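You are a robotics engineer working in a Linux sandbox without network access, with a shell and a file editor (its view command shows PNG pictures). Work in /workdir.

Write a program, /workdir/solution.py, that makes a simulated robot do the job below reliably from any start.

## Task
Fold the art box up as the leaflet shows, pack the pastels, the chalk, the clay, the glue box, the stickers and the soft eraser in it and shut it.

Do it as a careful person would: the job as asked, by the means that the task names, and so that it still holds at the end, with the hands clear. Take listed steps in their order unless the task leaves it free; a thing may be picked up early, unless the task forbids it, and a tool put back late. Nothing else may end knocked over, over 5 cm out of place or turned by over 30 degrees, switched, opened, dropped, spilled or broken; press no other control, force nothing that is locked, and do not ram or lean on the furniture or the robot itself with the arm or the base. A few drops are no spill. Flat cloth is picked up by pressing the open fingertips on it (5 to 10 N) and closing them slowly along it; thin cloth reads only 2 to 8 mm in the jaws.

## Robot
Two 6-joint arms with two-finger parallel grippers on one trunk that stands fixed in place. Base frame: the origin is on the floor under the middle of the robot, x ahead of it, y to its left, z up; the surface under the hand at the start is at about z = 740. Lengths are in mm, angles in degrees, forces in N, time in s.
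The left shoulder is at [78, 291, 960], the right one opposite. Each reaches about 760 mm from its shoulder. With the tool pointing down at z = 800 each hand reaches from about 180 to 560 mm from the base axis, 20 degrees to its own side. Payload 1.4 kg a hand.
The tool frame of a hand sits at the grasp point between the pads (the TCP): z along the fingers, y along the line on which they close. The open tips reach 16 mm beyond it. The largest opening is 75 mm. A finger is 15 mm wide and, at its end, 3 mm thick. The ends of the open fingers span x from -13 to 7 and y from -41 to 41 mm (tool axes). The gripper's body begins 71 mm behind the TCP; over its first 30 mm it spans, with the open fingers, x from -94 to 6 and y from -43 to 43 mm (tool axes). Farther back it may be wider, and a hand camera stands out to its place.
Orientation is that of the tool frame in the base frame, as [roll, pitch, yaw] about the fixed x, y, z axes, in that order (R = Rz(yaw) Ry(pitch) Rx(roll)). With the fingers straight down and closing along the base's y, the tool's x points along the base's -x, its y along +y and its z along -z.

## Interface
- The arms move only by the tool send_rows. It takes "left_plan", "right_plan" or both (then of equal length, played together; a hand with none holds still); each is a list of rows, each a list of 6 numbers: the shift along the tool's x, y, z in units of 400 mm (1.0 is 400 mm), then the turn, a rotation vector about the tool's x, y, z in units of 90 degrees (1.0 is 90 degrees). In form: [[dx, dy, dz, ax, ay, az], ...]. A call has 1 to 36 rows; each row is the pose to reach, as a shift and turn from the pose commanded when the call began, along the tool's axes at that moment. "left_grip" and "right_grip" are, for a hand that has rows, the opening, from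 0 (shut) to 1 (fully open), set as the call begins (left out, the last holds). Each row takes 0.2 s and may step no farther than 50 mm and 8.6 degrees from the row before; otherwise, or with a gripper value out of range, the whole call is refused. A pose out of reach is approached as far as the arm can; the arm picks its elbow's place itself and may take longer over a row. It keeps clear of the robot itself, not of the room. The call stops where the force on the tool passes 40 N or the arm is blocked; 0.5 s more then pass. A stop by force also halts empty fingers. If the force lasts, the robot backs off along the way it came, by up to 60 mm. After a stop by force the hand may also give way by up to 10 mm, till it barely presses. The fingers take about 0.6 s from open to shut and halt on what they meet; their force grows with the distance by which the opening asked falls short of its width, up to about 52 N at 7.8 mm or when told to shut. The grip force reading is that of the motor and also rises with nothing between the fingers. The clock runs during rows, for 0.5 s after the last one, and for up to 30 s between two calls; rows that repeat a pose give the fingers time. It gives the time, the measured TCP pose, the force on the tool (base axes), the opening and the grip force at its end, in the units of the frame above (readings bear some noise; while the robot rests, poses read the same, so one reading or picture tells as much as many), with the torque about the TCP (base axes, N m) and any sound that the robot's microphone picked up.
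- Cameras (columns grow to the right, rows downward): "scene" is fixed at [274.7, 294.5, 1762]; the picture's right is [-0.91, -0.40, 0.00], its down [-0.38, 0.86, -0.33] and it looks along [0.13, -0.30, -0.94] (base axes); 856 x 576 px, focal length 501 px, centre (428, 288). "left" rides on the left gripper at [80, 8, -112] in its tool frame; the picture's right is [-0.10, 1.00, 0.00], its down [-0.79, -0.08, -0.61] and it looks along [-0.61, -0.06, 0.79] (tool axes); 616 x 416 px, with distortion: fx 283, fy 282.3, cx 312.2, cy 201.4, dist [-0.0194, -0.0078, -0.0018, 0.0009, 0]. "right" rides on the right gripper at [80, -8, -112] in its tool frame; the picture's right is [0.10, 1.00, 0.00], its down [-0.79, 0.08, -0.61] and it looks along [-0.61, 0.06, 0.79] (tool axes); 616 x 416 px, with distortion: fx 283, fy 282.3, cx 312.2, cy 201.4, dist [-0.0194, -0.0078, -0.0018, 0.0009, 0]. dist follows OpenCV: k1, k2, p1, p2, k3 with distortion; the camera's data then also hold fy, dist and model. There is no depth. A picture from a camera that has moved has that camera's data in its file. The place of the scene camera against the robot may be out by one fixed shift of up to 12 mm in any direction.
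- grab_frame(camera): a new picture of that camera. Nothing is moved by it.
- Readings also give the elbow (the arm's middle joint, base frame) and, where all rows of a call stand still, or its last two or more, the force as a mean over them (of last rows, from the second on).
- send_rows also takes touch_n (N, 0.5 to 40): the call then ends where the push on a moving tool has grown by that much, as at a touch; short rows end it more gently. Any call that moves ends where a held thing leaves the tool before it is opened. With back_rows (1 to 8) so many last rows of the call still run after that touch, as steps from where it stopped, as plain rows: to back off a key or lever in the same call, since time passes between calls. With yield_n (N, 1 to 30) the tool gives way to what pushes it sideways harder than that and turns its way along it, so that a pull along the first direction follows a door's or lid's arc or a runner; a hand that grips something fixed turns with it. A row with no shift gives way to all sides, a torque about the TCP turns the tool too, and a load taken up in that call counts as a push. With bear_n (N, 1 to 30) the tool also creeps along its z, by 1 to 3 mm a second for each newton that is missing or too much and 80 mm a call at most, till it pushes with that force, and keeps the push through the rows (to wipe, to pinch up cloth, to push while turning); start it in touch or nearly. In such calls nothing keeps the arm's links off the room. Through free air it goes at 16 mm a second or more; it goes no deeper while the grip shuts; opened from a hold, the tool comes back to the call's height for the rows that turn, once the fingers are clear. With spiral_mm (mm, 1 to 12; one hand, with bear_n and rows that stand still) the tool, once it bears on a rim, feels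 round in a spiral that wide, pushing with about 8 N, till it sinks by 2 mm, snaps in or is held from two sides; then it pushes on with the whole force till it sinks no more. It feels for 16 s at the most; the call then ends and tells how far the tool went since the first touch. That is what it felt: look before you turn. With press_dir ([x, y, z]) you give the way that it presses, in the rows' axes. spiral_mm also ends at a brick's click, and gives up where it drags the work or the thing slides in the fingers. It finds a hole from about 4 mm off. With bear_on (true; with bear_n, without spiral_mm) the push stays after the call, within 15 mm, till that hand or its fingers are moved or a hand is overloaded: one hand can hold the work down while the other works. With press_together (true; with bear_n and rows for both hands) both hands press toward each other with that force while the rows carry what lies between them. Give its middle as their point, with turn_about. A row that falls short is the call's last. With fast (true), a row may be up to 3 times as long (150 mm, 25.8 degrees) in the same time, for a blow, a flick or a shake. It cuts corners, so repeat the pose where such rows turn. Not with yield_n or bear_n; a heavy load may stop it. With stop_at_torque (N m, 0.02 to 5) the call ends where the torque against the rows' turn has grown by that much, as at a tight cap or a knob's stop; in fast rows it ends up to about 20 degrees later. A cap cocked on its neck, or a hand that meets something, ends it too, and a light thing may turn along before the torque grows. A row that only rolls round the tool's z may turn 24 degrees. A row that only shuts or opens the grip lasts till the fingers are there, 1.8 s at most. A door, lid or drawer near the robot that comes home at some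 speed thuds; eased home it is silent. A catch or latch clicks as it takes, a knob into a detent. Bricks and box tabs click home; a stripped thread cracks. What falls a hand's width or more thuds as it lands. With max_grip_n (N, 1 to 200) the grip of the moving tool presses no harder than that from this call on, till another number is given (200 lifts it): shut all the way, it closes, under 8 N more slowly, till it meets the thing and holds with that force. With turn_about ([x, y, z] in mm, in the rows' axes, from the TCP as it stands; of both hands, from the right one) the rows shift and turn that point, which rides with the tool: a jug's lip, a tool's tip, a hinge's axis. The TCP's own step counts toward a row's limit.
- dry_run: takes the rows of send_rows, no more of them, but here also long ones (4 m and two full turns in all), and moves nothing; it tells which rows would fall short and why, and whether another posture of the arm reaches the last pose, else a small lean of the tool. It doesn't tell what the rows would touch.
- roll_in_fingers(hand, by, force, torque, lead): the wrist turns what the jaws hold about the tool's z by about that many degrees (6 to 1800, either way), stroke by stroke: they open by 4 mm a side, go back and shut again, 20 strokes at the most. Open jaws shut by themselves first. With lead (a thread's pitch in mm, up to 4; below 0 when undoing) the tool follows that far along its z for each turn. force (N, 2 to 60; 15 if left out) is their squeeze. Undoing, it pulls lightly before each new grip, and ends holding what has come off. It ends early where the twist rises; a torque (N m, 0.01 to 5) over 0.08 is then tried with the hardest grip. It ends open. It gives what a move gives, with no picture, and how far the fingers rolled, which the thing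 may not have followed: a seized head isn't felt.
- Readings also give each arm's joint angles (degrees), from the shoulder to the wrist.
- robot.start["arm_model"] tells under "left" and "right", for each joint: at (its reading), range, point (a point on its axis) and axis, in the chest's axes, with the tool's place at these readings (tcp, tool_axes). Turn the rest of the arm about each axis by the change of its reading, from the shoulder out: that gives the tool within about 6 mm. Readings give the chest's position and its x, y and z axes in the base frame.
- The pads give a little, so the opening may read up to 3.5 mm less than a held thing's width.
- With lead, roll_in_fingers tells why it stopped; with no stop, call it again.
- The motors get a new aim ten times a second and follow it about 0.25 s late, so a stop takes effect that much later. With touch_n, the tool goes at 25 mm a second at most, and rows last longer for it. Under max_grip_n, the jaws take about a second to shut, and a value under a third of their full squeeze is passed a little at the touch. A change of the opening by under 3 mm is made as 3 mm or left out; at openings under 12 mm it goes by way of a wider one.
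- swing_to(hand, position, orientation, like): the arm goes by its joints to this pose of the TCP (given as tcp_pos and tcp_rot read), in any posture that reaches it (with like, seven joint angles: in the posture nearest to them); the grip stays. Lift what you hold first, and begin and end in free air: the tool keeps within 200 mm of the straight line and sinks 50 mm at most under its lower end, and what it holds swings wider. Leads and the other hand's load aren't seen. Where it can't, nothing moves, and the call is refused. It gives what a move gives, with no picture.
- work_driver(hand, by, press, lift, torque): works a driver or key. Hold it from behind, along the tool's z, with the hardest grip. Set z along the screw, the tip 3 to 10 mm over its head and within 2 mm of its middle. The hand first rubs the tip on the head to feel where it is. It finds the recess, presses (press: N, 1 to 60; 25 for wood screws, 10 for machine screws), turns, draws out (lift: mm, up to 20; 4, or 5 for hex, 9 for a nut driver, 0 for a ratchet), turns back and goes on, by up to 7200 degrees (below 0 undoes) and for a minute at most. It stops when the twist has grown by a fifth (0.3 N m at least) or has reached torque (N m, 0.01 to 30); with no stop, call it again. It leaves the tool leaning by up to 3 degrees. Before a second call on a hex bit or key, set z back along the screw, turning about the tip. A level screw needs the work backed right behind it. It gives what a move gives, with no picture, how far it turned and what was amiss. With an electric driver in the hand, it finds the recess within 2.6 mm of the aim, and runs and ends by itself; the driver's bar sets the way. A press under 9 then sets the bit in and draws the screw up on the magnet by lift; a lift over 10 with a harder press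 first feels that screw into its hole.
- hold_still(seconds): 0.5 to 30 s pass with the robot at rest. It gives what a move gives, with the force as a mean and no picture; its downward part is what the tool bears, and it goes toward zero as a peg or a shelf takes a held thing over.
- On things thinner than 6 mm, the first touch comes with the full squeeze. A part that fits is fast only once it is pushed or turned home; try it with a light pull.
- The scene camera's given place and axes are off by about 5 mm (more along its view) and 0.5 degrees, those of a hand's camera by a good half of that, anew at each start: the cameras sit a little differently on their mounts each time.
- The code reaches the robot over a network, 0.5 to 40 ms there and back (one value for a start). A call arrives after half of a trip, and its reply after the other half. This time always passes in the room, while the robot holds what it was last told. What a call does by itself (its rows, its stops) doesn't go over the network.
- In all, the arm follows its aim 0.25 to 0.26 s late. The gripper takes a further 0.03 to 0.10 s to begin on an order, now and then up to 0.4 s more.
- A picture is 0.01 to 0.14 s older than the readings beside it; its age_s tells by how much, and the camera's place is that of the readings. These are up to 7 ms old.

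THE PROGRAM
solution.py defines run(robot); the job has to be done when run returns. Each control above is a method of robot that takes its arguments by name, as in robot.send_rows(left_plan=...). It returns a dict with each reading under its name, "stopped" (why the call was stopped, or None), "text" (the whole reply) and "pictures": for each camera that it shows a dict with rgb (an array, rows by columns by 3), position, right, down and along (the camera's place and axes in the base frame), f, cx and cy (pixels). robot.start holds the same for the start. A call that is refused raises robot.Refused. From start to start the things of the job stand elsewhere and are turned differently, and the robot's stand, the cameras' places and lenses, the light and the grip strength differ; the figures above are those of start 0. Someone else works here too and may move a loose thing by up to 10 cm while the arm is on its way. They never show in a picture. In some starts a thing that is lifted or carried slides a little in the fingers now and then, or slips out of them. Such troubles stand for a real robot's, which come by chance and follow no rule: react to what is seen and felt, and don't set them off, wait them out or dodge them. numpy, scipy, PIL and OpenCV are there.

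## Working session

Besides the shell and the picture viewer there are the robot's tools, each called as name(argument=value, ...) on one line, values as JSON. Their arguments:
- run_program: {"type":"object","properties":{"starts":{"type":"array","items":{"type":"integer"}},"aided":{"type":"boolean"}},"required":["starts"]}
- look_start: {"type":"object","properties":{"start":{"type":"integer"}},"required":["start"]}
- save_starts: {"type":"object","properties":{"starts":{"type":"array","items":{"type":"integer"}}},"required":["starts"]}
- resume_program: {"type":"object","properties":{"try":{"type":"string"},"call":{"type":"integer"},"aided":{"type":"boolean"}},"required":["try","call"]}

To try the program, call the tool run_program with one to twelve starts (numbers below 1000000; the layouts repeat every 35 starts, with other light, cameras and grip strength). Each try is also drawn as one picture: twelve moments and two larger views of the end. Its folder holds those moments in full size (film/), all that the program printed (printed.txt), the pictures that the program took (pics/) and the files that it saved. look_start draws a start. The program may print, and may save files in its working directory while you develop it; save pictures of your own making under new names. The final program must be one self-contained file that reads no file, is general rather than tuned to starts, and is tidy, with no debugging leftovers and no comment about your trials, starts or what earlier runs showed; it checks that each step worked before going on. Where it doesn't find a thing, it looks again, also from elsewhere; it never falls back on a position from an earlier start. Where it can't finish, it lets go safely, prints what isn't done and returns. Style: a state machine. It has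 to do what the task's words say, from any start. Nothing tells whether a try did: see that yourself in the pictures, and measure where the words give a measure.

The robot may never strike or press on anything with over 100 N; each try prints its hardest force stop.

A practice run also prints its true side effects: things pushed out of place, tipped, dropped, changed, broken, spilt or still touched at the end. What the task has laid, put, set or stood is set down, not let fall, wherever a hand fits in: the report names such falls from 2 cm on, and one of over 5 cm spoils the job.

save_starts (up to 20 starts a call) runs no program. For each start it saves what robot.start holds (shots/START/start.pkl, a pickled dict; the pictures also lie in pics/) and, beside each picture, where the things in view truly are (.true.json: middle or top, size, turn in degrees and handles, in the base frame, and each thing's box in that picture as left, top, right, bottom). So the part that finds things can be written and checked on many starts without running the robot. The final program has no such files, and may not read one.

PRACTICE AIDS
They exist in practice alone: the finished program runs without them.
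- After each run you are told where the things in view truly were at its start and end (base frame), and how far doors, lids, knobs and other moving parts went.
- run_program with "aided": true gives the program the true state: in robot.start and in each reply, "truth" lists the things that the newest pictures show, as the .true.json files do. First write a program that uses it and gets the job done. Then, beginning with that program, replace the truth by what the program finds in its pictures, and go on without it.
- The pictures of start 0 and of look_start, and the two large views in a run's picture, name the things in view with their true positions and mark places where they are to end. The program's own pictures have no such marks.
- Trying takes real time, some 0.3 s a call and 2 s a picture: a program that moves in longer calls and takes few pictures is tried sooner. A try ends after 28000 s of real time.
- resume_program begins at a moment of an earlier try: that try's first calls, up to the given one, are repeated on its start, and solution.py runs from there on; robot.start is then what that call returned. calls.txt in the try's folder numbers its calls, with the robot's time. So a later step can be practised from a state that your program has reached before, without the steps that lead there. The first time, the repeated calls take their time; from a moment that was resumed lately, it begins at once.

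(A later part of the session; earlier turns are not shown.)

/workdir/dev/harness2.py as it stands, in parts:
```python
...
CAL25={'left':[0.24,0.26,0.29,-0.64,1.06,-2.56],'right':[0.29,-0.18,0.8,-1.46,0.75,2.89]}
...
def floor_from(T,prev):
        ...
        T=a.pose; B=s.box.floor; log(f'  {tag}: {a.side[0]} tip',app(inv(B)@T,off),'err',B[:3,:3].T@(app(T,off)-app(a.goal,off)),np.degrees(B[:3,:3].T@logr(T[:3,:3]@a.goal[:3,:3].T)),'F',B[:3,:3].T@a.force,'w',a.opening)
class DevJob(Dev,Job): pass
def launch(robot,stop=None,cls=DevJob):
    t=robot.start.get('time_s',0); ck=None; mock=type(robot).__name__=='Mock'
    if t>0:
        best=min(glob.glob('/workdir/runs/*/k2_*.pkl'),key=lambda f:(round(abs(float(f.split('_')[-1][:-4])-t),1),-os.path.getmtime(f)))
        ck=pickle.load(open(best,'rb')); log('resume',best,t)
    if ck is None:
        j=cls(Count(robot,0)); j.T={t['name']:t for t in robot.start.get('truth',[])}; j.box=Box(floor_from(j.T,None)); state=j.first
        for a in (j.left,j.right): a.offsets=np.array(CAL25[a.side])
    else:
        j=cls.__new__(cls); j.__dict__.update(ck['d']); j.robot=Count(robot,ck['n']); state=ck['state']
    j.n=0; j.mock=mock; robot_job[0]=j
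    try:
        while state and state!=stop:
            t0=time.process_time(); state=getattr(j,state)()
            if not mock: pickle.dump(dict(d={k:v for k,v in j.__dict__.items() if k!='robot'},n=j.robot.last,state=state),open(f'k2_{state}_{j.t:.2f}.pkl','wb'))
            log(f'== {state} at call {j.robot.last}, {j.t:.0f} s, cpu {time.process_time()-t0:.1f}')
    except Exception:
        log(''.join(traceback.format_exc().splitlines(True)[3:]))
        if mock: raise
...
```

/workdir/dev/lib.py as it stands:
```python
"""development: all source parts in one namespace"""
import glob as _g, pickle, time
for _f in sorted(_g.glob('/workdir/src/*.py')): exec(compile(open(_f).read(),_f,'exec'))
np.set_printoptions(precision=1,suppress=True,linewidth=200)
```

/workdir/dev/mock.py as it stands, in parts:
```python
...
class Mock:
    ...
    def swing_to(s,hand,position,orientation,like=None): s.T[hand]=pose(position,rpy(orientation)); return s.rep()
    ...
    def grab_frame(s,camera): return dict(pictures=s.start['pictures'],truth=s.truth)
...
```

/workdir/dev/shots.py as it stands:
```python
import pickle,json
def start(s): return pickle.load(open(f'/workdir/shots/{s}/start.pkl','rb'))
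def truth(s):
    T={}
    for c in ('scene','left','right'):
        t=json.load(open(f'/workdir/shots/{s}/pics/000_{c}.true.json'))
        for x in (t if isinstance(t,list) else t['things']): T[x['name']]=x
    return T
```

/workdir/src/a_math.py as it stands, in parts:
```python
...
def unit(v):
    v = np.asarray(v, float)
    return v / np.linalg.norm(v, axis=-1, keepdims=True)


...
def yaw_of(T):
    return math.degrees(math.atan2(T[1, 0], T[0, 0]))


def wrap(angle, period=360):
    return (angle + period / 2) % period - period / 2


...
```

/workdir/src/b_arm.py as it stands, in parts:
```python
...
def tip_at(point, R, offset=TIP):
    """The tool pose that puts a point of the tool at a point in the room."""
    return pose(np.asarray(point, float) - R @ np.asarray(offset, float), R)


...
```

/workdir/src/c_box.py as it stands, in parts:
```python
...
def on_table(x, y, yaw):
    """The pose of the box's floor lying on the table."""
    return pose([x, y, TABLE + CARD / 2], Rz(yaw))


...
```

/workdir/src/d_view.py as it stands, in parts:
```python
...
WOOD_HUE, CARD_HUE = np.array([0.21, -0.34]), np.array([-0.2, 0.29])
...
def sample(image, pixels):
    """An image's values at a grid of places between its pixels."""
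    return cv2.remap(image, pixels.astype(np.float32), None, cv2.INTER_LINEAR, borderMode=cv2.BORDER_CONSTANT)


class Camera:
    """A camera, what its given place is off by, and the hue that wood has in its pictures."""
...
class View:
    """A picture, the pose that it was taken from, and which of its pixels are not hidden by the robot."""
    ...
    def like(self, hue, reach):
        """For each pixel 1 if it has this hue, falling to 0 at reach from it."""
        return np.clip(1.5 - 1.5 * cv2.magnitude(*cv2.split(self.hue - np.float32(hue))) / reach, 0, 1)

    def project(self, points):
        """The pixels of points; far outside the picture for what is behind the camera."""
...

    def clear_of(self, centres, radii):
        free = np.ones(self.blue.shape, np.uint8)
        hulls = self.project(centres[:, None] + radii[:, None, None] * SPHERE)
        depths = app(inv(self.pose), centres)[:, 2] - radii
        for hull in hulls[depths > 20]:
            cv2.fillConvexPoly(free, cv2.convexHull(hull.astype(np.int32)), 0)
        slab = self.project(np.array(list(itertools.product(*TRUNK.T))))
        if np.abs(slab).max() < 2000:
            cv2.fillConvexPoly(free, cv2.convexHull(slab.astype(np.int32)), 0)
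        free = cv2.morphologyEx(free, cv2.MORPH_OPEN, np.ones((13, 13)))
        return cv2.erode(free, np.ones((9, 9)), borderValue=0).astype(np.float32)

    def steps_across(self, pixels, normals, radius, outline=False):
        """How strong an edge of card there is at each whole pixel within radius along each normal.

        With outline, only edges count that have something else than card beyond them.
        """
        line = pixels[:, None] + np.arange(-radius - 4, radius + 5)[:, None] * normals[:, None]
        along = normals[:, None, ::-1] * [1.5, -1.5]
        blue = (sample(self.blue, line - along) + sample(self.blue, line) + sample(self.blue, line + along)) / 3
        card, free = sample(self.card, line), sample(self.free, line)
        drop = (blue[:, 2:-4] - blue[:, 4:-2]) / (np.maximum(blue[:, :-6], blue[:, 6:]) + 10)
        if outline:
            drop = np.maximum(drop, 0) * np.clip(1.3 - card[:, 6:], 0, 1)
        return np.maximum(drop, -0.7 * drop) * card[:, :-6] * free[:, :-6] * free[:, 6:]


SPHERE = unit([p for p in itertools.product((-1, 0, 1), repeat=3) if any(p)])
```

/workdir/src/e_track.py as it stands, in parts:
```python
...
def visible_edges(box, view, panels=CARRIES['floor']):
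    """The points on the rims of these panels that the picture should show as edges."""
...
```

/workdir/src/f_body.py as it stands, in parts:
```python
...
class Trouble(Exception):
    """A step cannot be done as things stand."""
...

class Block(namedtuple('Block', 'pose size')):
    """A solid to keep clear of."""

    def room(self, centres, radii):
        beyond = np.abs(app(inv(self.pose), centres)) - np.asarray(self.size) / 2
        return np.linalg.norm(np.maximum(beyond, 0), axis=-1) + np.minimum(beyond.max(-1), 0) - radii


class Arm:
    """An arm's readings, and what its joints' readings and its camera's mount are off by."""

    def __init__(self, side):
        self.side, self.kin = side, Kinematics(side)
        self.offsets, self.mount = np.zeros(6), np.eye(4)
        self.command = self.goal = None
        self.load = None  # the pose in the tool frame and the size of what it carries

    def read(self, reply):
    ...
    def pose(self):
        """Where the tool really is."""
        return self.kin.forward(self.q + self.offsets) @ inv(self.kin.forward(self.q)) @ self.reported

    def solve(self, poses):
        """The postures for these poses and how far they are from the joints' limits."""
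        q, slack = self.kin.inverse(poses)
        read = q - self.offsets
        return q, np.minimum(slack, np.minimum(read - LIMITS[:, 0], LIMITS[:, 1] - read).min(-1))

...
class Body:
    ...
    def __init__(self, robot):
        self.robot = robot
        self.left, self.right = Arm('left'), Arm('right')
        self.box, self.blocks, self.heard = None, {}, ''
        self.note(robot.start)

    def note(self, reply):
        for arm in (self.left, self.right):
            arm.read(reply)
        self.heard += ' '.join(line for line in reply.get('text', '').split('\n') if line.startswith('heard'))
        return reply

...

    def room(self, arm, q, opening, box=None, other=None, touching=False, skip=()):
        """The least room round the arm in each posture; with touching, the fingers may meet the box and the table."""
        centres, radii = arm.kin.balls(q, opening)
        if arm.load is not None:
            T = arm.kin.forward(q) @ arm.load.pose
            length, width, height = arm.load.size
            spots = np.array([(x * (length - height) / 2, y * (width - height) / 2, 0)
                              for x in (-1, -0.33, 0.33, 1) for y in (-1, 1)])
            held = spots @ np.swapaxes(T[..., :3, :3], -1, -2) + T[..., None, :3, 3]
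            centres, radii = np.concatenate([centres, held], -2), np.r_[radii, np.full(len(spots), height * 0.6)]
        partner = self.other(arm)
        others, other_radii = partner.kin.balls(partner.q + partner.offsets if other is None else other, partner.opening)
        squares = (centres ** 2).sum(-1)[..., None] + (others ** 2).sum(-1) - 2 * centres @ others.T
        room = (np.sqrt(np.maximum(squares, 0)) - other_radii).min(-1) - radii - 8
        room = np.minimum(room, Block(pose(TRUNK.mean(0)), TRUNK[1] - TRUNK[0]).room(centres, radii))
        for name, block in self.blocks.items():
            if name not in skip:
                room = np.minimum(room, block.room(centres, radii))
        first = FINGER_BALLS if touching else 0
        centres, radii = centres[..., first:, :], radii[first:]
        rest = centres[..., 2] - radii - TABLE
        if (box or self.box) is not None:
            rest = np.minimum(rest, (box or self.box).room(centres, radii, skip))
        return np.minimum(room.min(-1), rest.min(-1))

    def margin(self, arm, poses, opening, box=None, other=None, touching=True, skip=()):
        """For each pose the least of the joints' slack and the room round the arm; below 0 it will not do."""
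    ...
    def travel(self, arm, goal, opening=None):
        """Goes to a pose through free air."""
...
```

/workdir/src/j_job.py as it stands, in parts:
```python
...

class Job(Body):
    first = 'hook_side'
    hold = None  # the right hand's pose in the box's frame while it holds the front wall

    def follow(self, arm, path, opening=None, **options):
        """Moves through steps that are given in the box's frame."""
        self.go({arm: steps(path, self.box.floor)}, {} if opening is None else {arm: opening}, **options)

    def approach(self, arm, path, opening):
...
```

View /tmp/a.png

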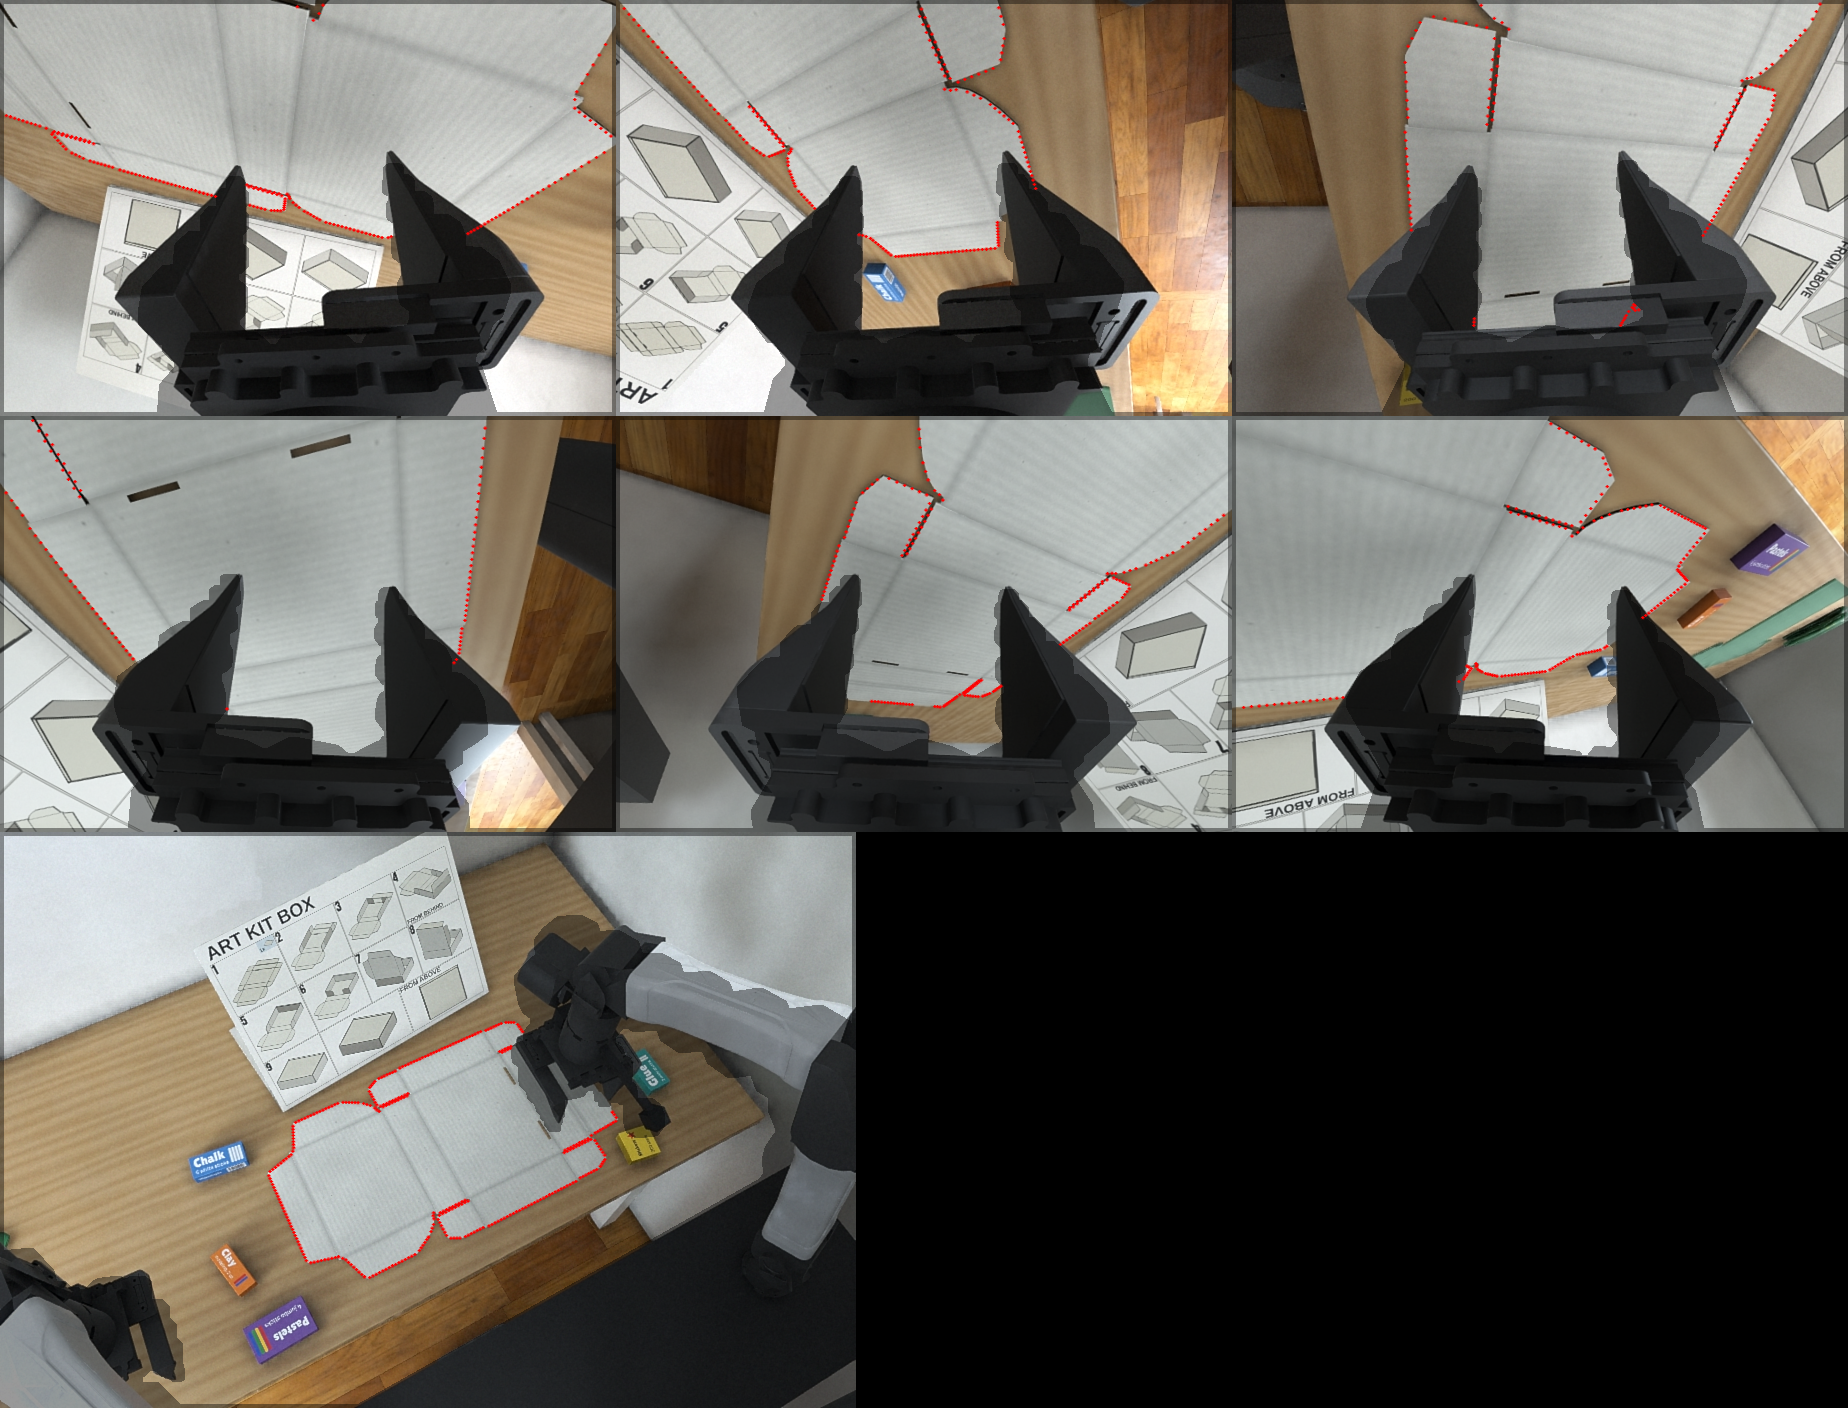

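```bash
cd /workdir; python3 - <<'E'
p='src/d_view.py'; s=open(p).read()
old=s[s.index("    def clear_of(self"):s.index("    def steps_across")]
new='''    def clear_of(self, centres, radii):
        """1 for the pixels that show neither these balls, nor the dark parts next to them, nor the trunk."""
        hidden = np.zeros(self.blue.shape, np.uint8)
        hulls = self.project(centres[:, None] + np.where(radii > 30, 1.3 * radii, radii)[:, None, None] * SPHERE)
        for hull in hulls[app(inv(self.pose), centres)[:, 2] - radii > 20]:
            cv2.fillConvexPoly(hidden, cv2.convexHull(hull.astype(np.int32)), 1)
        if self.camera.arm:
            dark = self.light < np.median(self.light[hidden > 0]) + 0.45
            hidden |= cv2.morphologyEx(cv2.dilate(hidden, np.ones((61, 61))) & dark, cv2.MORPH_OPEN, np.ones((5, 5)))
        slab = self.project(np.array(list(itertools.product(*TRUNK.T))))
        if np.abs(slab).max() < 2000:
            cv2.fillConvexPoly(hidden, cv2.convexHull(slab.astype(np.int32)), 1)
        hidden = cv2.morphologyEx(hidden, cv2.MORPH_CLOSE, np.ones((13, 13)))
        return cv2.erode(1 - hidden, np.ones((7, 7)), borderValue=0).astype(np.float32)

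'''
s=s.replace(old,new); open(p,'w').write(s)
E
cat > src/e_where.py <<'E'


# ---------------------------------------------------------------- finding things on the table

CELL = 4
GRID = np.stack(np.meshgrid(np.arange(40, 900, CELL), np.arange(-820, 820, CELL), indexing='ij'), -1).astype(float)
Thing = namedtuple('Thing', 'size hue')
THINGS = {
    'pastels': Thing((92, 54, 17), (0.08, 0.8)),
    'glue box': Thing((72, 40, 20), (-0.85, 0.29)),
    'stickers': Thing((50, 50, 20), (-0.03, -0.74)),
    'chalk': Thing((85, 36, 21), (-0.62, 0.7)),
    'clay': Thing((75, 30, 18), (0.36, -0.36)),
    'soft eraser': Thing((60, 26, 16), (0.3, 0.45)),
}


class Block(namedtuple('Block', 'pose size')):
    """A solid with square corners."""

    def room(self, centres, radii):
        beyond = np.abs(app(inv(self.pose), centres)) - np.asarray(self.size) / 2
        return np.linalg.norm(np.maximum(beyond, 0), axis=-1) + np.minimum(beyond.max(-1), 0) - radii

    def corners(self):
        return app(self.pose, np.array(list(itertools.product((-0.5, 0.5), repeat=3))) * self.size)


def from_above(views, images, height=0):
    """For each cell of the table: the images' mean value there, and how many of the views see it."""
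    total = seen = 0
    for view, image in zip(views, images):
        points = np.dstack([GRID, np.full(GRID.shape[:2], TABLE + height)])
        pixels, steep = view.project(points), np.clip(-4 * unit(points - view.pose[:3, 3])[..., 2] - 0.6, 0, 1)
        total, seen = total + steep * sample(image * view.free, pixels), seen + steep * sample(view.free, pixels)
    return (total / (seen + 0.3)).astype(np.float32), seen


def footprint(box, margin=0):
    """The cells that lie under the box or within margin of it."""
    cells = np.zeros(GRID.shape[:2], np.uint8)
    for name in NAMES:
        corners = (box.corners(name)[:, :2] - GRID[0, 0]) / CELL
        cv2.fillConvexPoly(cells, np.round(corners[:, ::-1]).astype(np.int32), 1)
    return ndimage.distance_transform_edt(1 - cells) * CELL <= margin


def find_blank(views):
    """The flat blank where card in its shape lies amid wood, or None."""
    card = from_above(views, [view.card for view in views])[0]
    wood = from_above(views, [view.like((0, 0), 0.2) for view in views])[0]
    middle, half, best = np.array(GRID.shape[:2]) // 2, 100, (0.5, None)
    shape = Box(on_table(*GRID[tuple(middle)], 0))
    inner, outer = (footprint(shape, margin)[tuple(slice(k - half, k + half + 1) for k in middle)] for margin in (0, 24))
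    kernel = (inner / inner.sum() - (outer ^ inner) / (outer ^ inner).sum()).astype(np.float32) / 2
    for yaw in range(-180, 180, 2):
        turned = cv2.warpAffine(kernel, cv2.getRotationMatrix2D((half, half), yaw, 1), kernel.shape)
        score = cv2.filter2D(card - wood, -1, turned, borderType=cv2.BORDER_CONSTANT)
        if score.max() > best[0]:
            best = score.max(), Box(on_table(*GRID.reshape(-1, 2)[score.argmax()], yaw))
    return best[1]


class Table:
    """The table's front edge, the walls round the table and what stands on it."""
    LEAN = 0.3  # how far the leaflet leans back for each mm of its height

    def __init__(self, views, blank, things):
        woods = [view.like((0, 0), 0.13) for view in views]
        wood, seen = from_above(views, woods)
        card = from_above(views, [view.card for view in views])[0]
        known = footprint(blank, 12)
        for block in things:
            known |= block.room(np.dstack([GRID, np.full(known.shape, block.pose[2, 3])]), 0) < 25
        votes = np.where(known, 0, (wood - 0.55) * np.minimum(seen, 2))
        self.pose = self.front_edge(votes, blank)
        x, y = np.moveaxis(app(inv(self.pose), np.dstack([GRID, 0 * seen]))[..., :2], -1, 0)
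        bare = ndimage.binary_opening((wood * seen > 0.6) | (wood > 0.5) | known, np.ones((3, 3))) & (x > 0)
        parts = ndimage.label(bare)[0]
        bare = parts == np.bincount(parts[parts > 0]).argmax()
        self.walls = []
        for across, normal in ((x, (1, 0, 0)), (y, (0, 1, 0)), (-y, (0, -1, 0))):
            end = np.percentile(across[bare], 99.9)
            beyond = (across > end + 10) & (across < end + 40) & (x > 0) & (seen > 0.5)
            if beyond.sum() > 100 and card[beyond].mean() > 0.6:
                self.walls.append((self.pose[:3, :3] @ normal, end + self.pose[:3, 3] @ self.pose[:3, :3] @ normal))
        clutter = ndimage.binary_opening(~bare & (x > 60) & (seen > 0.5), np.ones((9, 9)))
        self.clearance = (ndimage.distance_transform_edt(~clutter) * CELL).astype(np.float32)
        self.bare = bare

    @staticmethod
    def front_edge(votes, blank):
        """The frame on the line that best parts wood from what lies before it, with x into the table."""
        near = (np.linalg.norm(GRID - blank.floor[:2, 3], axis=-1) < 520) & (votes != 0)
        best = -np.inf, None
        for yaw in np.arange(-70, 70, 0.5):
            depth = (GRID[near] - blank.floor[:2, 3]) @ [cos(yaw), sin(yaw)]
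            sums = np.histogram(depth, np.arange(-400, 1, 2), weights=votes[near])[0]
            score = sums[::-1].cumsum()[::-1] - sums.cumsum()
            if score.max() > best[0]:
                best = score.max(), pose([*blank.floor[:2, 3], TABLE], Rz(yaw)) @ pose([2 * score.argmax() - 399, 0, 0])
        return best[1]

    def depth(self, points):
        """How far behind the front edge each point lies."""
        return (points[..., :2] - self.pose[:2, 3]) @ self.pose[:2, 0]

    def room(self, centres, radii):
        cells = np.clip(np.round((centres[..., :2] - GRID[0, 0]) / CELL).astype(int), 0, np.array(GRID.shape[:2]) - 1)
        room = self.clearance[cells[..., 0], cells[..., 1]] + self.LEAN * np.clip(centres[..., 2] - radii - TABLE, 0, 100)
        for normal, end in self.walls:
            room = np.minimum(room, end - centres @ normal)
        return room - radii


COMPASS = np.stack([cos(np.arange(0, 360, 15)), sin(np.arange(0, 360, 15))])


def coloured(view, name):
    """1 for the pixels that have a thing's own colour."""
    hue = np.float32(THINGS[name].hue)
    reach = min(0.55 * np.linalg.norm(hue), 0.55 * np.linalg.norm(hue - CARD_HUE) + 0.05, 0.4)
    return (view.like(hue, reach) > 0).astype(np.float32) * view.free


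def silhouette(view, mask, point):
    """How far the patch of colour round a point reaches in each direction, and where it is not cut off."""
    scale = view.focal[0] / np.linalg.norm(point - view.pose[:3, 3])
    size = int(6 * scale) // 2 * 2 + 3
    patches = cv2.morphologyEx(cv2.morphologyEx(mask, cv2.MORPH_CLOSE, np.ones((size, size))), cv2.MORPH_OPEN, np.ones((3, 3)))
    count, labels, stats, middles = cv2.connectedComponentsWithStats(patches.astype(np.uint8))
    areas = stats[1:, 4] / scale ** 2 * (np.linalg.norm(middles[1:] - view.project(point), axis=1) < 45 * scale)
    if count < 2 or not 500 < areas.max() < 9000:
        return None
    pixels = np.argwhere(labels == areas.argmax() + 1)[:, ::-1]
    reaches = pixels @ COMPASS
    cut = cv2.erode(view.free, np.ones((7, 7)))[pixels[:, 1], pixels[:, 0]] < 0.5
    whole = reaches[cut].max(0, initial=-np.inf) < reaches.max(0) - 10 * scale
    return view, reaches.max(0), whole, scale


def find_thing(name, views, where=True, level=0):
    """A thing that lies at a level over the table, in one of the cells where; None if it is not seen clearly."""
    size, masks = THINGS[name].size, [coloured(view, name) for view in views]
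    share = from_above(views, masks, level + size[2] / 2)[0]
    score = (cv2.GaussianBlur(share, (0, 0), 12 / CELL) - cv2.GaussianBlur(share, (0, 0), 45 / CELL)
             - 3 * cv2.dilate(np.maximum(cv2.blur(share, (30, 30)) - 0.45, 0), np.ones((41, 41)))) * where
    point = np.r_[GRID.reshape(-1, 2)[score.argmax()], TABLE + level + size[2] / 2]
    shapes = [shape for view, mask in zip(views, masks) if (shape := silhouette(view, mask, point)) and shape[2].sum() > 6]
    if score.max() < 0.12 or max((whole.sum() for _, _, whole, _ in shapes), default=0) < 15:
        return None

    def lying(x, size):
        return Block(pose([*x[:2], TABLE + level + size[2] / 2], Rz(x[2])), size)

    def misses(x, size):
        corners = lying(x, size).corners()
        gaps = [((view.project(corners) @ COMPASS).max(0) - reach, whole, scale) for view, reach, whole, scale in shapes]
        return np.concatenate([np.where(whole, gap, np.minimum(gap, 0)) / (0.5 + scale) for gap, whole, scale in gaps])

    best = np.inf, None
    for order, doubt in (((0, 1, 2), 1), ((0, 2, 1), 2), ((1, 2, 0), 2)):
        faces = tuple(size[k] for k in order)
        yaw = min(range(0, 180, 15), key=lambda yaw: np.abs(misses([*point[:2], yaw], faces)).sum())
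        fit = optimize.least_squares(misses, [*point[:2], yaw], loss='soft_l1', args=(faces,), max_nfev=25)
        if doubt * np.abs(fit.fun).mean() < best[0]:
            best = doubt * np.abs(fit.fun).mean(), lying(fit.x, faces)
    return best[1] if best[0] < 3.5 else None
E
python3 - <<'E'
p='/workdir/src/f_body.py'; s=open(p).read()
a=s.index("class Block("); b=s.index("class Arm:")
s=s[:a]+s[b:]
s=s.replace("""    \"\"\"An arm's readings, and what its joints' readings and its camera's mount are off by.\"\"\"""","""    \"\"\"An arm's readings, and what its joints' readings are off by.\"\"\"""")
s=s.replace("self.offsets, self.mount = np.zeros(6), np.eye(4)","self.offsets, self.camera = np.zeros(6), Camera(side, self)")
s=s.replace("""        self.box, self.blocks, self.heard = None, {}, ''
""","""        self.scene = Camera('scene')
        self.box, self.blocks, self.heard = None, {}, ''
""")
s=s.replace("""    def room(self, arm, q,""","""    def see(self, camera):
        balls = [arm.kin.balls(arm.q + arm.offsets, arm.opening) for arm in (self.left, self.right)]
        picture = self.robot.grab_frame(camera=camera.name)['pictures'][camera.name]
        return View(camera, picture, [np.concatenate(part) for part in zip(*balls)])

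    def anchor(self, arm):
        \"\"\"Commands the pose that is read, so that rows count from a known pose. The hand must be in free air.\"\"\"
        arm.command = arm.reported
        turn = Rotation.from_matrix(arm.command[:3, :3]).as_euler('xyz', degrees=True)
        self.note(self.robot.swing_to(hand=arm.side, position=arm.command[:3, 3].tolist(), orientation=turn.tolist()))

    def room(self, arm, q,""")
open(p,'w').write(s)
E
cat > src/i_survey.py <<'E'


# ---------------------------------------------------------------- looking round

def hand_down(heading=0, pitch=0, roll=0):
    """Fingers down with the camera looking along heading; pitch tips them ahead and roll to the left."""
    return Rz(heading) @ Ry(-pitch) @ Rx(roll) @ FRONT_GRIP


class Lookout(Body):
    """Finds the box, the things and the table, and keeps track of them."""
    table = None

    def rest(self, arm):
        """Takes an arm out of the way, to its own side."""
        self.travel(arm, pose([330, -300 * arm.kin.sign, 960], FRONT_GRIP))

    def look_round(self):
        """Pictures of the whole table, from both hands and from the scene camera."""
        views = []
        for x, y, heading, pitch in ((340, 310, 40, 5), (350, 300, -5, 15), (330, 230, -55, 5), (320, 310, -10, -15)):
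            for arm in (self.left, self.right):
                side = -arm.kin.sign
                self.travel(arm, pose([x, y * side, 965], hand_down(heading * side, pitch)), 75)
            views += [self.see(self.left.camera), self.see(self.right.camera)]
            views += [self.see(self.scene)] if heading != -5 else []
        return views

    def look_at_blank(self, arm, count=8):
        """Pictures of the blank's corners from postures that differ as much as they can."""
        random = np.random.default_rng(0)
        corners = [app(self.box.floor, [x, y, 0]) for x in (-110, 110) for y in (-120, 120)]
        poses = np.array([tip_at(corners[k % 4], hand_down(*random.uniform([-120, -35, -35], [120, 35, 35])),
                                 (-20, 0, random.uniform(130, 220))) for k in range(600)])
        poses = poses[self.margin(arm, poses, 75, touching=False) > 15]
        postures, chosen = arm.solve(poses)[0], []
        spacing = np.linalg.norm(postures - postures.mean(0), axis=1)
        for _ in range(min(count, len(poses))):
            chosen.append(spacing.argmax())
            spacing = np.linalg.norm(postures[:, None] - postures[chosen], axis=-1).min(1)
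        views = []
        while chosen:
            chosen.sort(key=lambda k: -np.linalg.norm(postures[k] - arm.q))
            self.travel(arm, poses[chosen.pop()])
            views.append(self.see(arm.camera))
        self.rest(arm)
        return views

    def survey(self):
        for arm in (self.left, self.right):
            self.anchor(arm)
        views = self.look_round()
        self.record(views)
        self.box = find_blank(views)
        if self.box is None:
            raise Trouble('the flat box is not to be seen')
        self.blocks['table'] = self.table = Table(views, self.box, [])
        views += self.look_at_blank(self.right) + self.look_at_blank(self.left)
        self.record(views)
        return 'hook_side'
E
sed -i 's/^class Job(Body):/class Job(Lookout):/; s/first = .hook_side./first = "survey"/' src/j_job.py
python3 - <<'E'
p='/workdir/dev/harness2.py'; s=open(p).read()
s=s.replace("""class DevJob(Dev,Job): pass""","""    def see(s,cam):
        balls=[a.kin.balls(a.q+a.offsets,a.opening) for a in (s.left,s.right)]; balls=[np.concatenate(p) for p in zip(*balls)]
        g=s.robot.grab_frame(camera=cam.name); p=g['pictures'][cam.name]; v=View(cam,p,balls)
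        v.raw=dict(cam=cam.name,pic=p,balls=balls,q=v.q,truth=g.get('truth'),arms={a.side:(a.q,a.reported,a.command,a.opening) for a in (s.left,s.right)}); return v
    def record(s,views): pickle.dump([v.raw for v in views],open('views.pkl','wb'))
class DevJob(Dev,Job): pass""")
s=s.replace("j.T={t['name']:t for t in robot.start.get('truth',[])}; j.box=Box(floor_from(j.T,None)); state=j.first\n        for a in (j.left,j.right): a.offsets=np.array(CAL25[a.side])","j.T={}; state=j.first")
open(p,'w').write(s)
E
echo "import sys; sys.path.insert(0,'/workdir/dev')
from harness2 import *
def run(robot): launch(robot,'hook_side')" > solution.py
cat > dev/v2.py <<'E'
"""blank and table from the start pictures alone"""
from lib import *
import shots
for s in range(0,35):
    st=shots.start(s); arms={k:Arm(k) for k in ('left','right')}
    for a in arms.values(): a.read(st)
    b=[a.kin.balls(a.q,a.opening) for a in arms.values()]; b=[np.concatenate(p) for p in zip(*b)]
    V=[View(c,st['pictures'][c.name],b) for c in (Camera('scene'),arms['left'].camera,arms['right'].camera)]
    t=time.time(); box=find_blank(V); T=shots.truth(s)['art box']
    print(s,box and (box.floor[:2,3]-T['centre'][:2],round(wrap(yaw_of(box.floor)-T['yaw']))),round(time.time()-t,1),end=' | ')
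E
cd dev; python3 v2.py
```

```text
0 (array([-15.,   3.]), 8) 1.5 | 1 (array([9., 5.]), 0) 1.4 | 2 (array([5., 4.]), 0) 1.5 | 3 (array([2., 1.]), -3) 1.4 | 4 (array([ 4., -2.]), 0) 1.5 | 5 (array([  2., -12.]), 0) 1.4 | 6 (array([ 8., -7.]), -1) 1.4 | 7 (array([-2., 13.]), 0) 1.5 | 8 None 1.5 | 9 (array([ 8., 22.]), 1) 1.5 | 10 (array([15.,  2.]), 0) 1.5 | 11 (array([2., 7.]), 1) 1.2 | 12 (array([-4., -3.]), 0) 1.3 | 13 (array([-10.,   1.]), -2) 1.3 | 14 None 1.3 | 15 (array([ 2., -1.]), 0) 1.3 | 16 None 1.3 | 17 (array([12., -9.]), -1) 1.4 | 18 (array([1., 2.]), -2) 1.3 | 19 (array([  1., -15.]), 1) 1.3 | 20 (array([7., 0.]), 1) 1.5 | 21 (array([-9.,  1.]), -1) 1.4 | 22 (array([ 5., -5.]), 0) 1.4 | 23 (array([-10.,   2.]), 1) 1.4 | 24 (array([ 5., -7.]), 2) 1.4 | 25 (array([ 3., -1.]), 0) 1.3 | 26 (array([7., 1.]), 1) 1.3 | 27 (array([10.,  5.]), 0) 1.4 | 28 (array([18., 13.]), 0) 1.4 | 29 (array([13.,  1.]), 0) 1.4 | 30 (array([0., 3.]), 0) 1.4 | 31 (array([ 53., 144.]), 178) 1.0 | 32 (array([14., -5.]), 0) 0.8 | 33 None 0.8 | 34 (array([ 3., -1.]), 1) 0.8 | 
```

run_program(starts=[25,14,8], aided=true)

```text
start 25: the program ran to its end; ended at 84 s after 55 calls; force stops 0; side effects: none; picture: runs/038_start25/film.png
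truly, at the start (base frame, mm): art box middle [461.0, -111.0, 741.0], turned 0.0 degrees; pastels middle [312.0, 308.0, 748.0], turned 93.0 degrees; art box inside top [461.0, -110.0, 743.0], turned 0.0 degrees; chalk middle [594.0, 296.0, 750.0], turned -97.0 degrees; clay middle [423.0, 337.0, 749.0], turned -167.0 degrees; glue box middle [413.0, -396.0, 750.0], turned 1.0 degrees; stickers middle [310.0, -307.0, 750.0], turned -9.0 degrees; soft eraser middle [554.0, -418.0, 748.0], turned -25.0 degrees; art box left front ear middle [332.0, -223.0, 741.0], turned to -0.0 degrees (shut 90.0, open 0.0); art box left side middle [333.0, -110.0, 741.0], turned to 0.0 degrees (shut 90.0, open 0.0); art box front wall middle [460.0, -225.0, 741.0], turned to -0.0 degrees (shut 90.0, open 0.0); art box wall top middle [460.0, -255.0, 741.0], turned to -0.0 degrees (shut 90.0, open 0.0); art box inner wall middle [460.0, -284.0, 741.0], turned to -0.0 degrees (shut 90.0, open 0.0); art box left back ear middle [334.0, 2.0, 741.0], turned to 0.0 degrees (shut 90.0, open 0.0); art box back wall middle [462.0, 2.0, 741.0], turned to -0.0 degrees (shut 90.0, open 0.0); art box right front ear middle [588.0, -225.0, 741.0], turned to -0.0 degrees (shut 90.0, open 0.0)
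truly, at the end (base frame, mm): art box middle [461.0, -111.0, 741.0], turned 0.0 degrees; pastels middle [312.0, 308.0, 748.0], turned 93.0 degrees; art box inside top [461.0, -110.0, 743.0], turned 0.0 degrees; chalk middle [594.0, 296.0, 750.0], turned -97.0 degrees; clay middle [423.0, 337.0, 749.0], turned -167.0 degrees; glue box middle [413.0, -396.0, 750.0], turned 1.0 degrees; stickers middle [310.0, -307.0, 750.0], turned -9.0 degrees; soft eraser middle [554.0, -418.0, 748.0], turned -25.0 degrees; art box left front ear middle [332.0, -223.0, 741.0], turned to -0.0 degrees (shut 90.0, open 0.0); art box inner wall middle [460.0, -284.0, 741.0], turned to -0.0 degrees (shut 90.0, open 0.0); art box wall top middle [460.0, -255.0, 741.0], turned to -0.0 degrees (shut 90.0, open 0.0); art box front wall middle [460.0, -225.0, 741.0], turned to -0.0 degrees (shut 90.0, open 0.0); art box lid flap middle [464.0, 213.0, 741.0], turned to 0.0 degrees (shut 90.0, open 0.0); art box left lid wing middle [345.0, 114.0, 741.0], turned to 0.0 degrees (shut 90.0, open 0.0); art box left side middle [333.0, -110.0, 741.0], turned to 0.0 degrees (shut 90.0, open 0.0); art box lid middle [463.0, 110.0, 741.0], turned to 0.0 degrees (shut 90.0, open 0.0)
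truly, parts that move: art box left front ear turns from 90 (shut) to 0 (open) degrees: -0 at the start, -0 to -0 on the way, -0 at the end; art box left side turns from 90 (shut) to 0 (open) degrees: 0 at the start, 0 to 0 on the way, 0 at the end; art box front wall turns from 90 (shut) to 0 (open) degrees: -0 at the start, -0 to -0 on the way, -0 at the end; art box wall top turns from 90 (shut) to 0 (open) degrees: -0 at the start, -0 to -0 on the way, -0 at the end; art box inner wall turns from 90 (shut) to 0 (open) degrees: -0 at the start, -0 to -0 on the way, -0 at the end; art box left back ear turns from 90 (shut) to 0 (open) degrees: 0 at the start, 0 to 0 on the way, 0 at the end; art box back wall turns from 90 (shut) to 0 (open) degrees: -0 at the start, -0 to -0 on the way, -0 at the end; art box right front ear turns from 90 (shut) to 0 (open) degrees: -0 at the start, -0 to -0 on the way, -0 at the end

start 14: the program ran to its end; ended at 18 s after 21 calls; force stops 0; side effects: none; picture: runs/038_start14/film.png
truly, at the start (base frame, mm): art box middle [403.0, -8.0, 741.0], turned 13.0 degrees; pastels middle [376.0, 423.0, 748.0], turned -135.0 degrees; art box inside top [402.0, -6.0, 743.0], turned 13.0 degrees; chalk middle [529.0, 366.0, 750.0], turned 22.0 degrees; clay middle [485.0, 473.0, 749.0], turned 177.0 degrees; glue box middle [393.0, -315.0, 750.0], turned -177.0 degrees; stickers middle [608.0, -388.0, 750.0], turned 114.0 degrees; soft eraser middle [532.0, -308.0, 748.0], turned -16.0 degrees; art box lid middle [354.0, 208.0, 741.0], turned to -0.0 degrees (shut 90.0, open 0.0); art box back wall middle [378.0, 102.0, 741.0], turned to -0.0 degrees (shut 90.0, open 0.0); art box left front ear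 middle [303.0, -146.0, 741.0], turned to -0.0 degrees (shut 90.0, open 0.0); art box wall top middle [435.0, -148.0, 741.0], turned to -0.0 degrees (shut 90.0, open 0.0); art box inner wall middle [441.0, -176.0, 741.0], turned to -0.0 degrees (shut 90.0, open 0.0); art box front wall middle [428.0, -119.0, 741.0], turned to -0.0 degrees (shut 90.0, open 0.0); art box left lid wing middle [238.0, 185.0, 741.0], turned to 0.0 degrees (shut 90.0, open 0.0); art box left back ear middle [253.0, 73.0, 741.0], turned to 0.0 degrees (shut 90.0, open 0.0)
truly, at the end (base frame, mm): art box middle [403.0, -8.0, 741.0], turned 13.0 degrees; pastels middle [376.0, 423.0, 748.0], turned -135.0 degrees; art box inside top [402.0, -6.0, 743.0], turned 13.0 degrees; chalk middle [529.0, 366.0, 750.0], turned 22.0 degrees; clay middle [485.0, 473.0, 749.0], turned 177.0 degrees; glue box middle [393.0, -315.0, 750.0], turned -177.0 degrees; stickers middle [608.0, -388.0, 750.0], turned 114.0 degrees; soft eraser middle [532.0, -308.0, 748.0], turned -16.0 degrees; art box lid flap middle [331.0, 309.0, 741.0], turned to 0.0 degrees (shut 90.0, open 0.0); art box lid middle [354.0, 208.0, 741.0], turned to -0.0 degrees (shut 90.0, open 0.0); art box left lid wing middle [238.0, 185.0, 741.0], turned to 0.0 degrees (shut 90.0, open 0.0); art box right lid wing middle [468.0, 237.0, 741.0], turned to 0.0 degrees (shut 90.0, open 0.0); art box left front ear middle [303.0, -146.0, 741.0], turned to -0.0 degrees (shut 90.0, open 0.0); art box inner wall middle [441.0, -176.0, 741.0], turned to -0.0 degrees (shut 90.0, open 0.0); art box wall top middle [435.0, -148.0, 741.0], turned to -0.0 degrees (shut 90.0, open 0.0); art box back wall middle [378.0, 102.0, 741.0], turned to -0.0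 degrees (shut 90.0, open 0.0)
truly, parts that move: art box lid turns from 90 (shut) to 0 (open) degrees: -0 at the start, -0 to -0 on the way, -0 at the end; art box back wall turns from 90 (shut) to 0 (open) degrees: -0 at the start, -0 to -0 on the way, -0 at the end; art box left front ear turns from 90 (shut) to 0 (open) degrees: -0 at the start, -0 to -0 on the way, -0 at the end; art box wall top turns from 90 (shut) to 0 (open) degrees: -0 at the start, -0 to -0 on the way, -0 at the end; art box inner wall turns from 90 (shut) to 0 (open) degrees: -0 at the start, -0 to -0 on the way, -0 at the end; art box front wall turns from 90 (shut) to 0 (open) degrees: -0 at the start, -0 to -0 on the way, -0 at the end; art box left lid wing turns from 90 (shut) to 0 (open) degrees: 0 at the start, 0 to 0 on the way, 0 at the end; art box left back ear turns from 90 (shut) to 0 (open) degrees: 0 at the start, 0 to 0 on the way, 0 at the end

start 8: the program ran to its end; ended at 18 s after 21 calls; force stops 0; side effects: none; picture: runs/038_start8/film.png
truly, at the start (base frame, mm): art box middle [410.0, -90.0, 741.0], turned 152.0 degrees; pastels middle [650.0, 228.0, 748.0], turned -2.0 degrees; art box inside top [409.0, -92.0, 743.0], turned 152.0 degrees; chalk middle [373.0, 310.0, 750.0], turned -175.0 degrees; clay middle [471.0, 400.0, 749.0], turned -46.0 degrees; glue box middle [653.0, -434.0, 750.0], turned -18.0 degrees; stickers middle [511.0, -399.0, 750.0], turned -99.0 degrees; soft eraser middle [573.0, -313.0, 748.0], turned -29.0 degrees; art box lid flap middle [258.0, -377.0, 741.0], turned to 0.0 degrees (shut 90.0, open 0.0); art box lid middle [306.0, -286.0, 741.0], turned to 0.0 degrees (shut 90.0, open 0.0);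 art box left lid wing middle [408.0, -344.0, 741.0], turned to 0.0 degrees (shut 90.0, open 0.0); art box right lid wing middle [201.0, -234.0, 741.0], turned to 0.0 degrees (shut 90.0, open 0.0); art box back wall middle [357.0, -190.0, 741.0], turned to -0.0 degrees (shut 90.0, open 0.0); art box left back ear middle [470.0, -250.0, 741.0], turned to 0.0 degrees (shut 90.0, open 0.0); art box right back ear middle [244.0, -130.0, 741.0], turned to 0.0 degrees (shut 90.0, open 0.0); art box right front ear middle [349.0, 69.0, 741.0], turned to -0.0 degrees (shut 90.0, open 0.0)
truly, at the end (base frame, mm): art box middle [410.0, -90.0, 741.0], turned 152.0 degrees; pastels middle [650.0, 228.0, 748.0], turned -2.0 degrees; art box inside top [409.0, -92.0, 743.0], turned 152.0 degrees; chalk middle [373.0, 310.0, 750.0], turned -175.0 degrees; clay middle [471.0, 400.0, 749.0], turned -46.0 degrees; glue box middle [653.0, -434.0, 750.0], turned -18.0 degrees; stickers middle [511.0, -399.0, 750.0], turned -99.0 degrees; soft eraser middle [573.0, -313.0, 748.0], turned -29.0 degrees; art box lid middle [306.0, -286.0, 741.0], turned to 0.0 degrees (shut 90.0, open 0.0); art box lid flap middle [258.0, -377.0, 741.0], turned to 0.0 degrees (shut 90.0, open 0.0); art box left lid wing middle [408.0, -344.0, 741.0], turned to 0.0 degrees (shut 90.0, open 0.0); art box back wall middle [357.0, -190.0, 741.0], turned to -0.0 degrees (shut 90.0, open 0.0); art box right lid wing middle [201.0, -234.0, 741.0], turned to 0.0 degrees (shut 90.0, open 0.0); art box left back ear middle [470.0, -250.0, 741.0], turned to 0.0 degrees (shut 90.0, open 0.0); art box right back ear middle [244.0, -130.0, 741.0], turned to 0.0 degrees (shut 90.0, open 0.0); art box right front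 ear middle [349.0, 69.0, 741.0], turned to -0.0 degrees (shut 90.0, open 0.0)
truly, parts that move: art box lid flap turns from 90 (shut) to 0 (open) degrees: 0 at the start, 0 to 0 on the way, 0 at the end; art box lid turns from 90 (shut) to 0 (open) degrees: 0 at the start, 0 to 0 on the way, 0 at the end; art box left lid wing turns from 90 (shut) to 0 (open) degrees: 0 at the start, 0 to 0 on the way, 0 at the end; art box right lid wing turns from 90 (shut) to 0 (open) degrees: 0 at the start, 0 to 0 on the way, 0 at the end; art box back wall turns from 90 (shut) to 0 (open) degrees: -0 at the start, -0 to -0 on the way, -0 at the end; art box left back ear turns from 90 (shut) to 0 (open) degrees: 0 at the start, 0 to 0 on the way, 0 at the end; art box right back ear turns from 90 (shut) to 0 (open) degrees: 0 at the start, 0 to 0 on the way, 0 at the end; art box right front ear turns from 90 (shut) to 0 (open) degrees: -0 at the start, -0 to -0 on the way, -0 at the end
```

```bash
cd /workdir; tail -n 20 runs/03[89]*/log.txt runs/04*/log.txt; ls -la runs/038*/
```

```text
==> runs/038_start14/log.txt <==
                                  ~~~~~~~~~~~~~~~~^^
  File "/workdir/src/i_survey.py", line 56, in survey
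    raise Trouble('the flat box is not to be seen')
lib.Trouble: the flat box is not to be seen


==> runs/038_start25/log.txt <==
== hook_side at call 55, 84 s, cpu 3.9

==> runs/038_start8/log.txt <==
                                  ~~~~~~~~~~~~~~~~^^
  File "/workdir/src/i_survey.py", line 56, in survey
    raise Trouble('the flat box is not to be seen')
lib.Trouble: the flat box is not to be seen

runs/038_start14/:
total 11456
drwxr-xr-x  4 agent agent     4096 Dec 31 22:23 .
drwxr-xr-x 40 agent agent     4096 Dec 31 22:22 ..
-rw-r--r--  1 agent agent      409 Jan  1  1970 calls.txt
drwxr-xr-x  2 agent agent     4096 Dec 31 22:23 film
-rw-r--r--  1 agent agent  1028778 Jan  1  1970 film.png
-rw-r--r--  1 agent agent      204 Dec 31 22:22 log.txt
drwxr-xr-x  2 agent agent     4096 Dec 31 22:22 pics
-rw-r--r--  1 agent agent        0 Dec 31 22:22 printed.txt
-rw-r--r--  1 agent agent      111 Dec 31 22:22 solution.py
-rw-r--r--  1 agent agent 10666004 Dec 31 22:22 views.pkl

runs/038_start25/:
total 24540
drwxr-xr-x  4 agent agent     4096 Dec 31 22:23 .
drwxr-xr-x 40 agent agent     4096 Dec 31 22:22 ..
-rw-r--r--  1 agent agent     1105 Jan  1  1970 calls.txt
drwxr-xr-x  2 agent agent     4096 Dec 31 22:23 film
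-rw-r--r--  1 agent agent  1556949 Jan  1  1970 film.png
-rw-r--r--  1 agent agent   446631 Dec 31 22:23 k2_hook_side_83.70.pkl
-rw-r--r--  1 agent agent       39 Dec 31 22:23 log.txt
drwxr-xr-x  2 agent agent     4096 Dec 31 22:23 pics
-rw-r--r--  1 agent agent        0 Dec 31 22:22 printed.txt
-rw-r--r--  1 agent agent      111 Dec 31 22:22 solution.py
-rw-r--r--  1 agent agent 23085400 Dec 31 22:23 views.pkl

runs/038_start8/:
total 11520
drwxr-xr-x  4 agent agent     4096 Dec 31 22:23 .
drwxr-xr-x 40 agent agent     4096 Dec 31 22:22 ..
-rw-r--r--  1 agent agent      409 Jan  1  1970 calls.txt
drwxr-xr-x  2 agent agent     4096 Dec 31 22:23 film
-rw-r--r--  1 agent agent  1099615 Jan  1  1970 film.png
-rw-r--r--  1 agent agent      204 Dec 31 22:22 log.txt
drwxr-xr-x  2 agent agent     4096 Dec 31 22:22 pics
-rw-r--r--  1 agent agent        0 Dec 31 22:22 printed.txt
-rw-r--r--  1 agent agent      111 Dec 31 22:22 solution.py
-rw-r--r--  1 agent agent 10665976 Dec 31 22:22 views.pkltail: cannot open 'runs/04*/log.txt' for reading: No such file or directory
```

```bash
cd /workdir; cat > dev/rec.py <<'E'
from lib import *
import glob,shots
def load(s,run=''):
    f=sorted(glob.glob(f'/workdir/runs/{run}*_start{s}/views.pkl'))[-1]; R=pickle.load(open(f,'rb'))
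    arms={k:Arm(k) for k in ('left','right')}; cams={'scene':Camera('scene'),**{k:a.camera for k,a in arms.items()}}; V=[]
    for r in R:
        if r['cam']!='scene': arms[r['cam']].q=r['q']
        v=View(cams[r['cam']],r['pic'],r['balls']); v.raw=r; V.append(v)
    return V,cams
def mosaic(V):
    return np.dstack([from_above(V,[v.raw['pic']['rgb'][...,c].astype('f') for v in V])[0] for c in (2,1,0)])[::-1,::-1].clip(0,255).astype(np.uint8)
def gray(a): return np.dstack([(a[::-1,::-1]*255).clip(0,255).astype(np.uint8)]*3)
def draw(v,box=None,blocks=()):
    im=(v.raw['pic']['rgb'][:,:,::-1]*(0.6+0.4*v.free[...,None])).astype(np.uint8)
    if box is not None:
        for p in visible_edges(box,v).pixels: cv2.circle(im,tuple((p*16).astype(int)),14,(0,0,255),-1,cv2.LINE_AA,4)
    for b in blocks:
        h=cv2.convexHull((v.project(b.corners()).clip(-3000,3000)*16).astype(np.int32)); cv2.polylines(im,[h],True,(0,255,0),1,cv2.LINE_AA,4)
    return im
def sheet(ims,per,size=None,f='/tmp/a.png'):
    size=size or ims[0].shape[1::-1]; ims=[cv2.resize(i,size,interpolation=cv2.INTER_AREA) for i in ims]
    while len(ims)%per: ims.append(ims[0]*0)
    cv2.imwrite(f,np.vstack([np.hstack(ims[i:i+per]) for i in range(0,len(ims),per)]))
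E
cat > dev/v3.py <<'E'
from rec import *
ims=[]
for s in (25,14,8):
    V,c=load(s); V=V[:11]; print([x.wood for x in c.values()])
    ims+=[mosaic(V),gray(from_above(V,[v.card for v in V])[0]),gray(from_above(V,[v.like((0,0),.13) for v in V])[0]),gray(from_above(V,[v.card for v in V])[1]/5)]
    if s==14: W=V
ims+=[draw(v) for v in W]
sheet(ims,4)
E
cd dev; python3 v3.py
```

```text
[array([ 0.2, -0.3], dtype=float32), array([ 0.2, -0.3], dtype=float32), array([ 0.2, -0.3], dtype=float32)]
[array([ 0.2, -0.3], dtype=float32), array([ 0.2, -0.4], dtype=float32), array([ 0.2, -0.4], dtype=float32)]
[array([ 0.2, -0.3], dtype=float32), array([ 0.2, -0.3], dtype=float32), array([ 0.2, -0.3], dtype=float32)]
```

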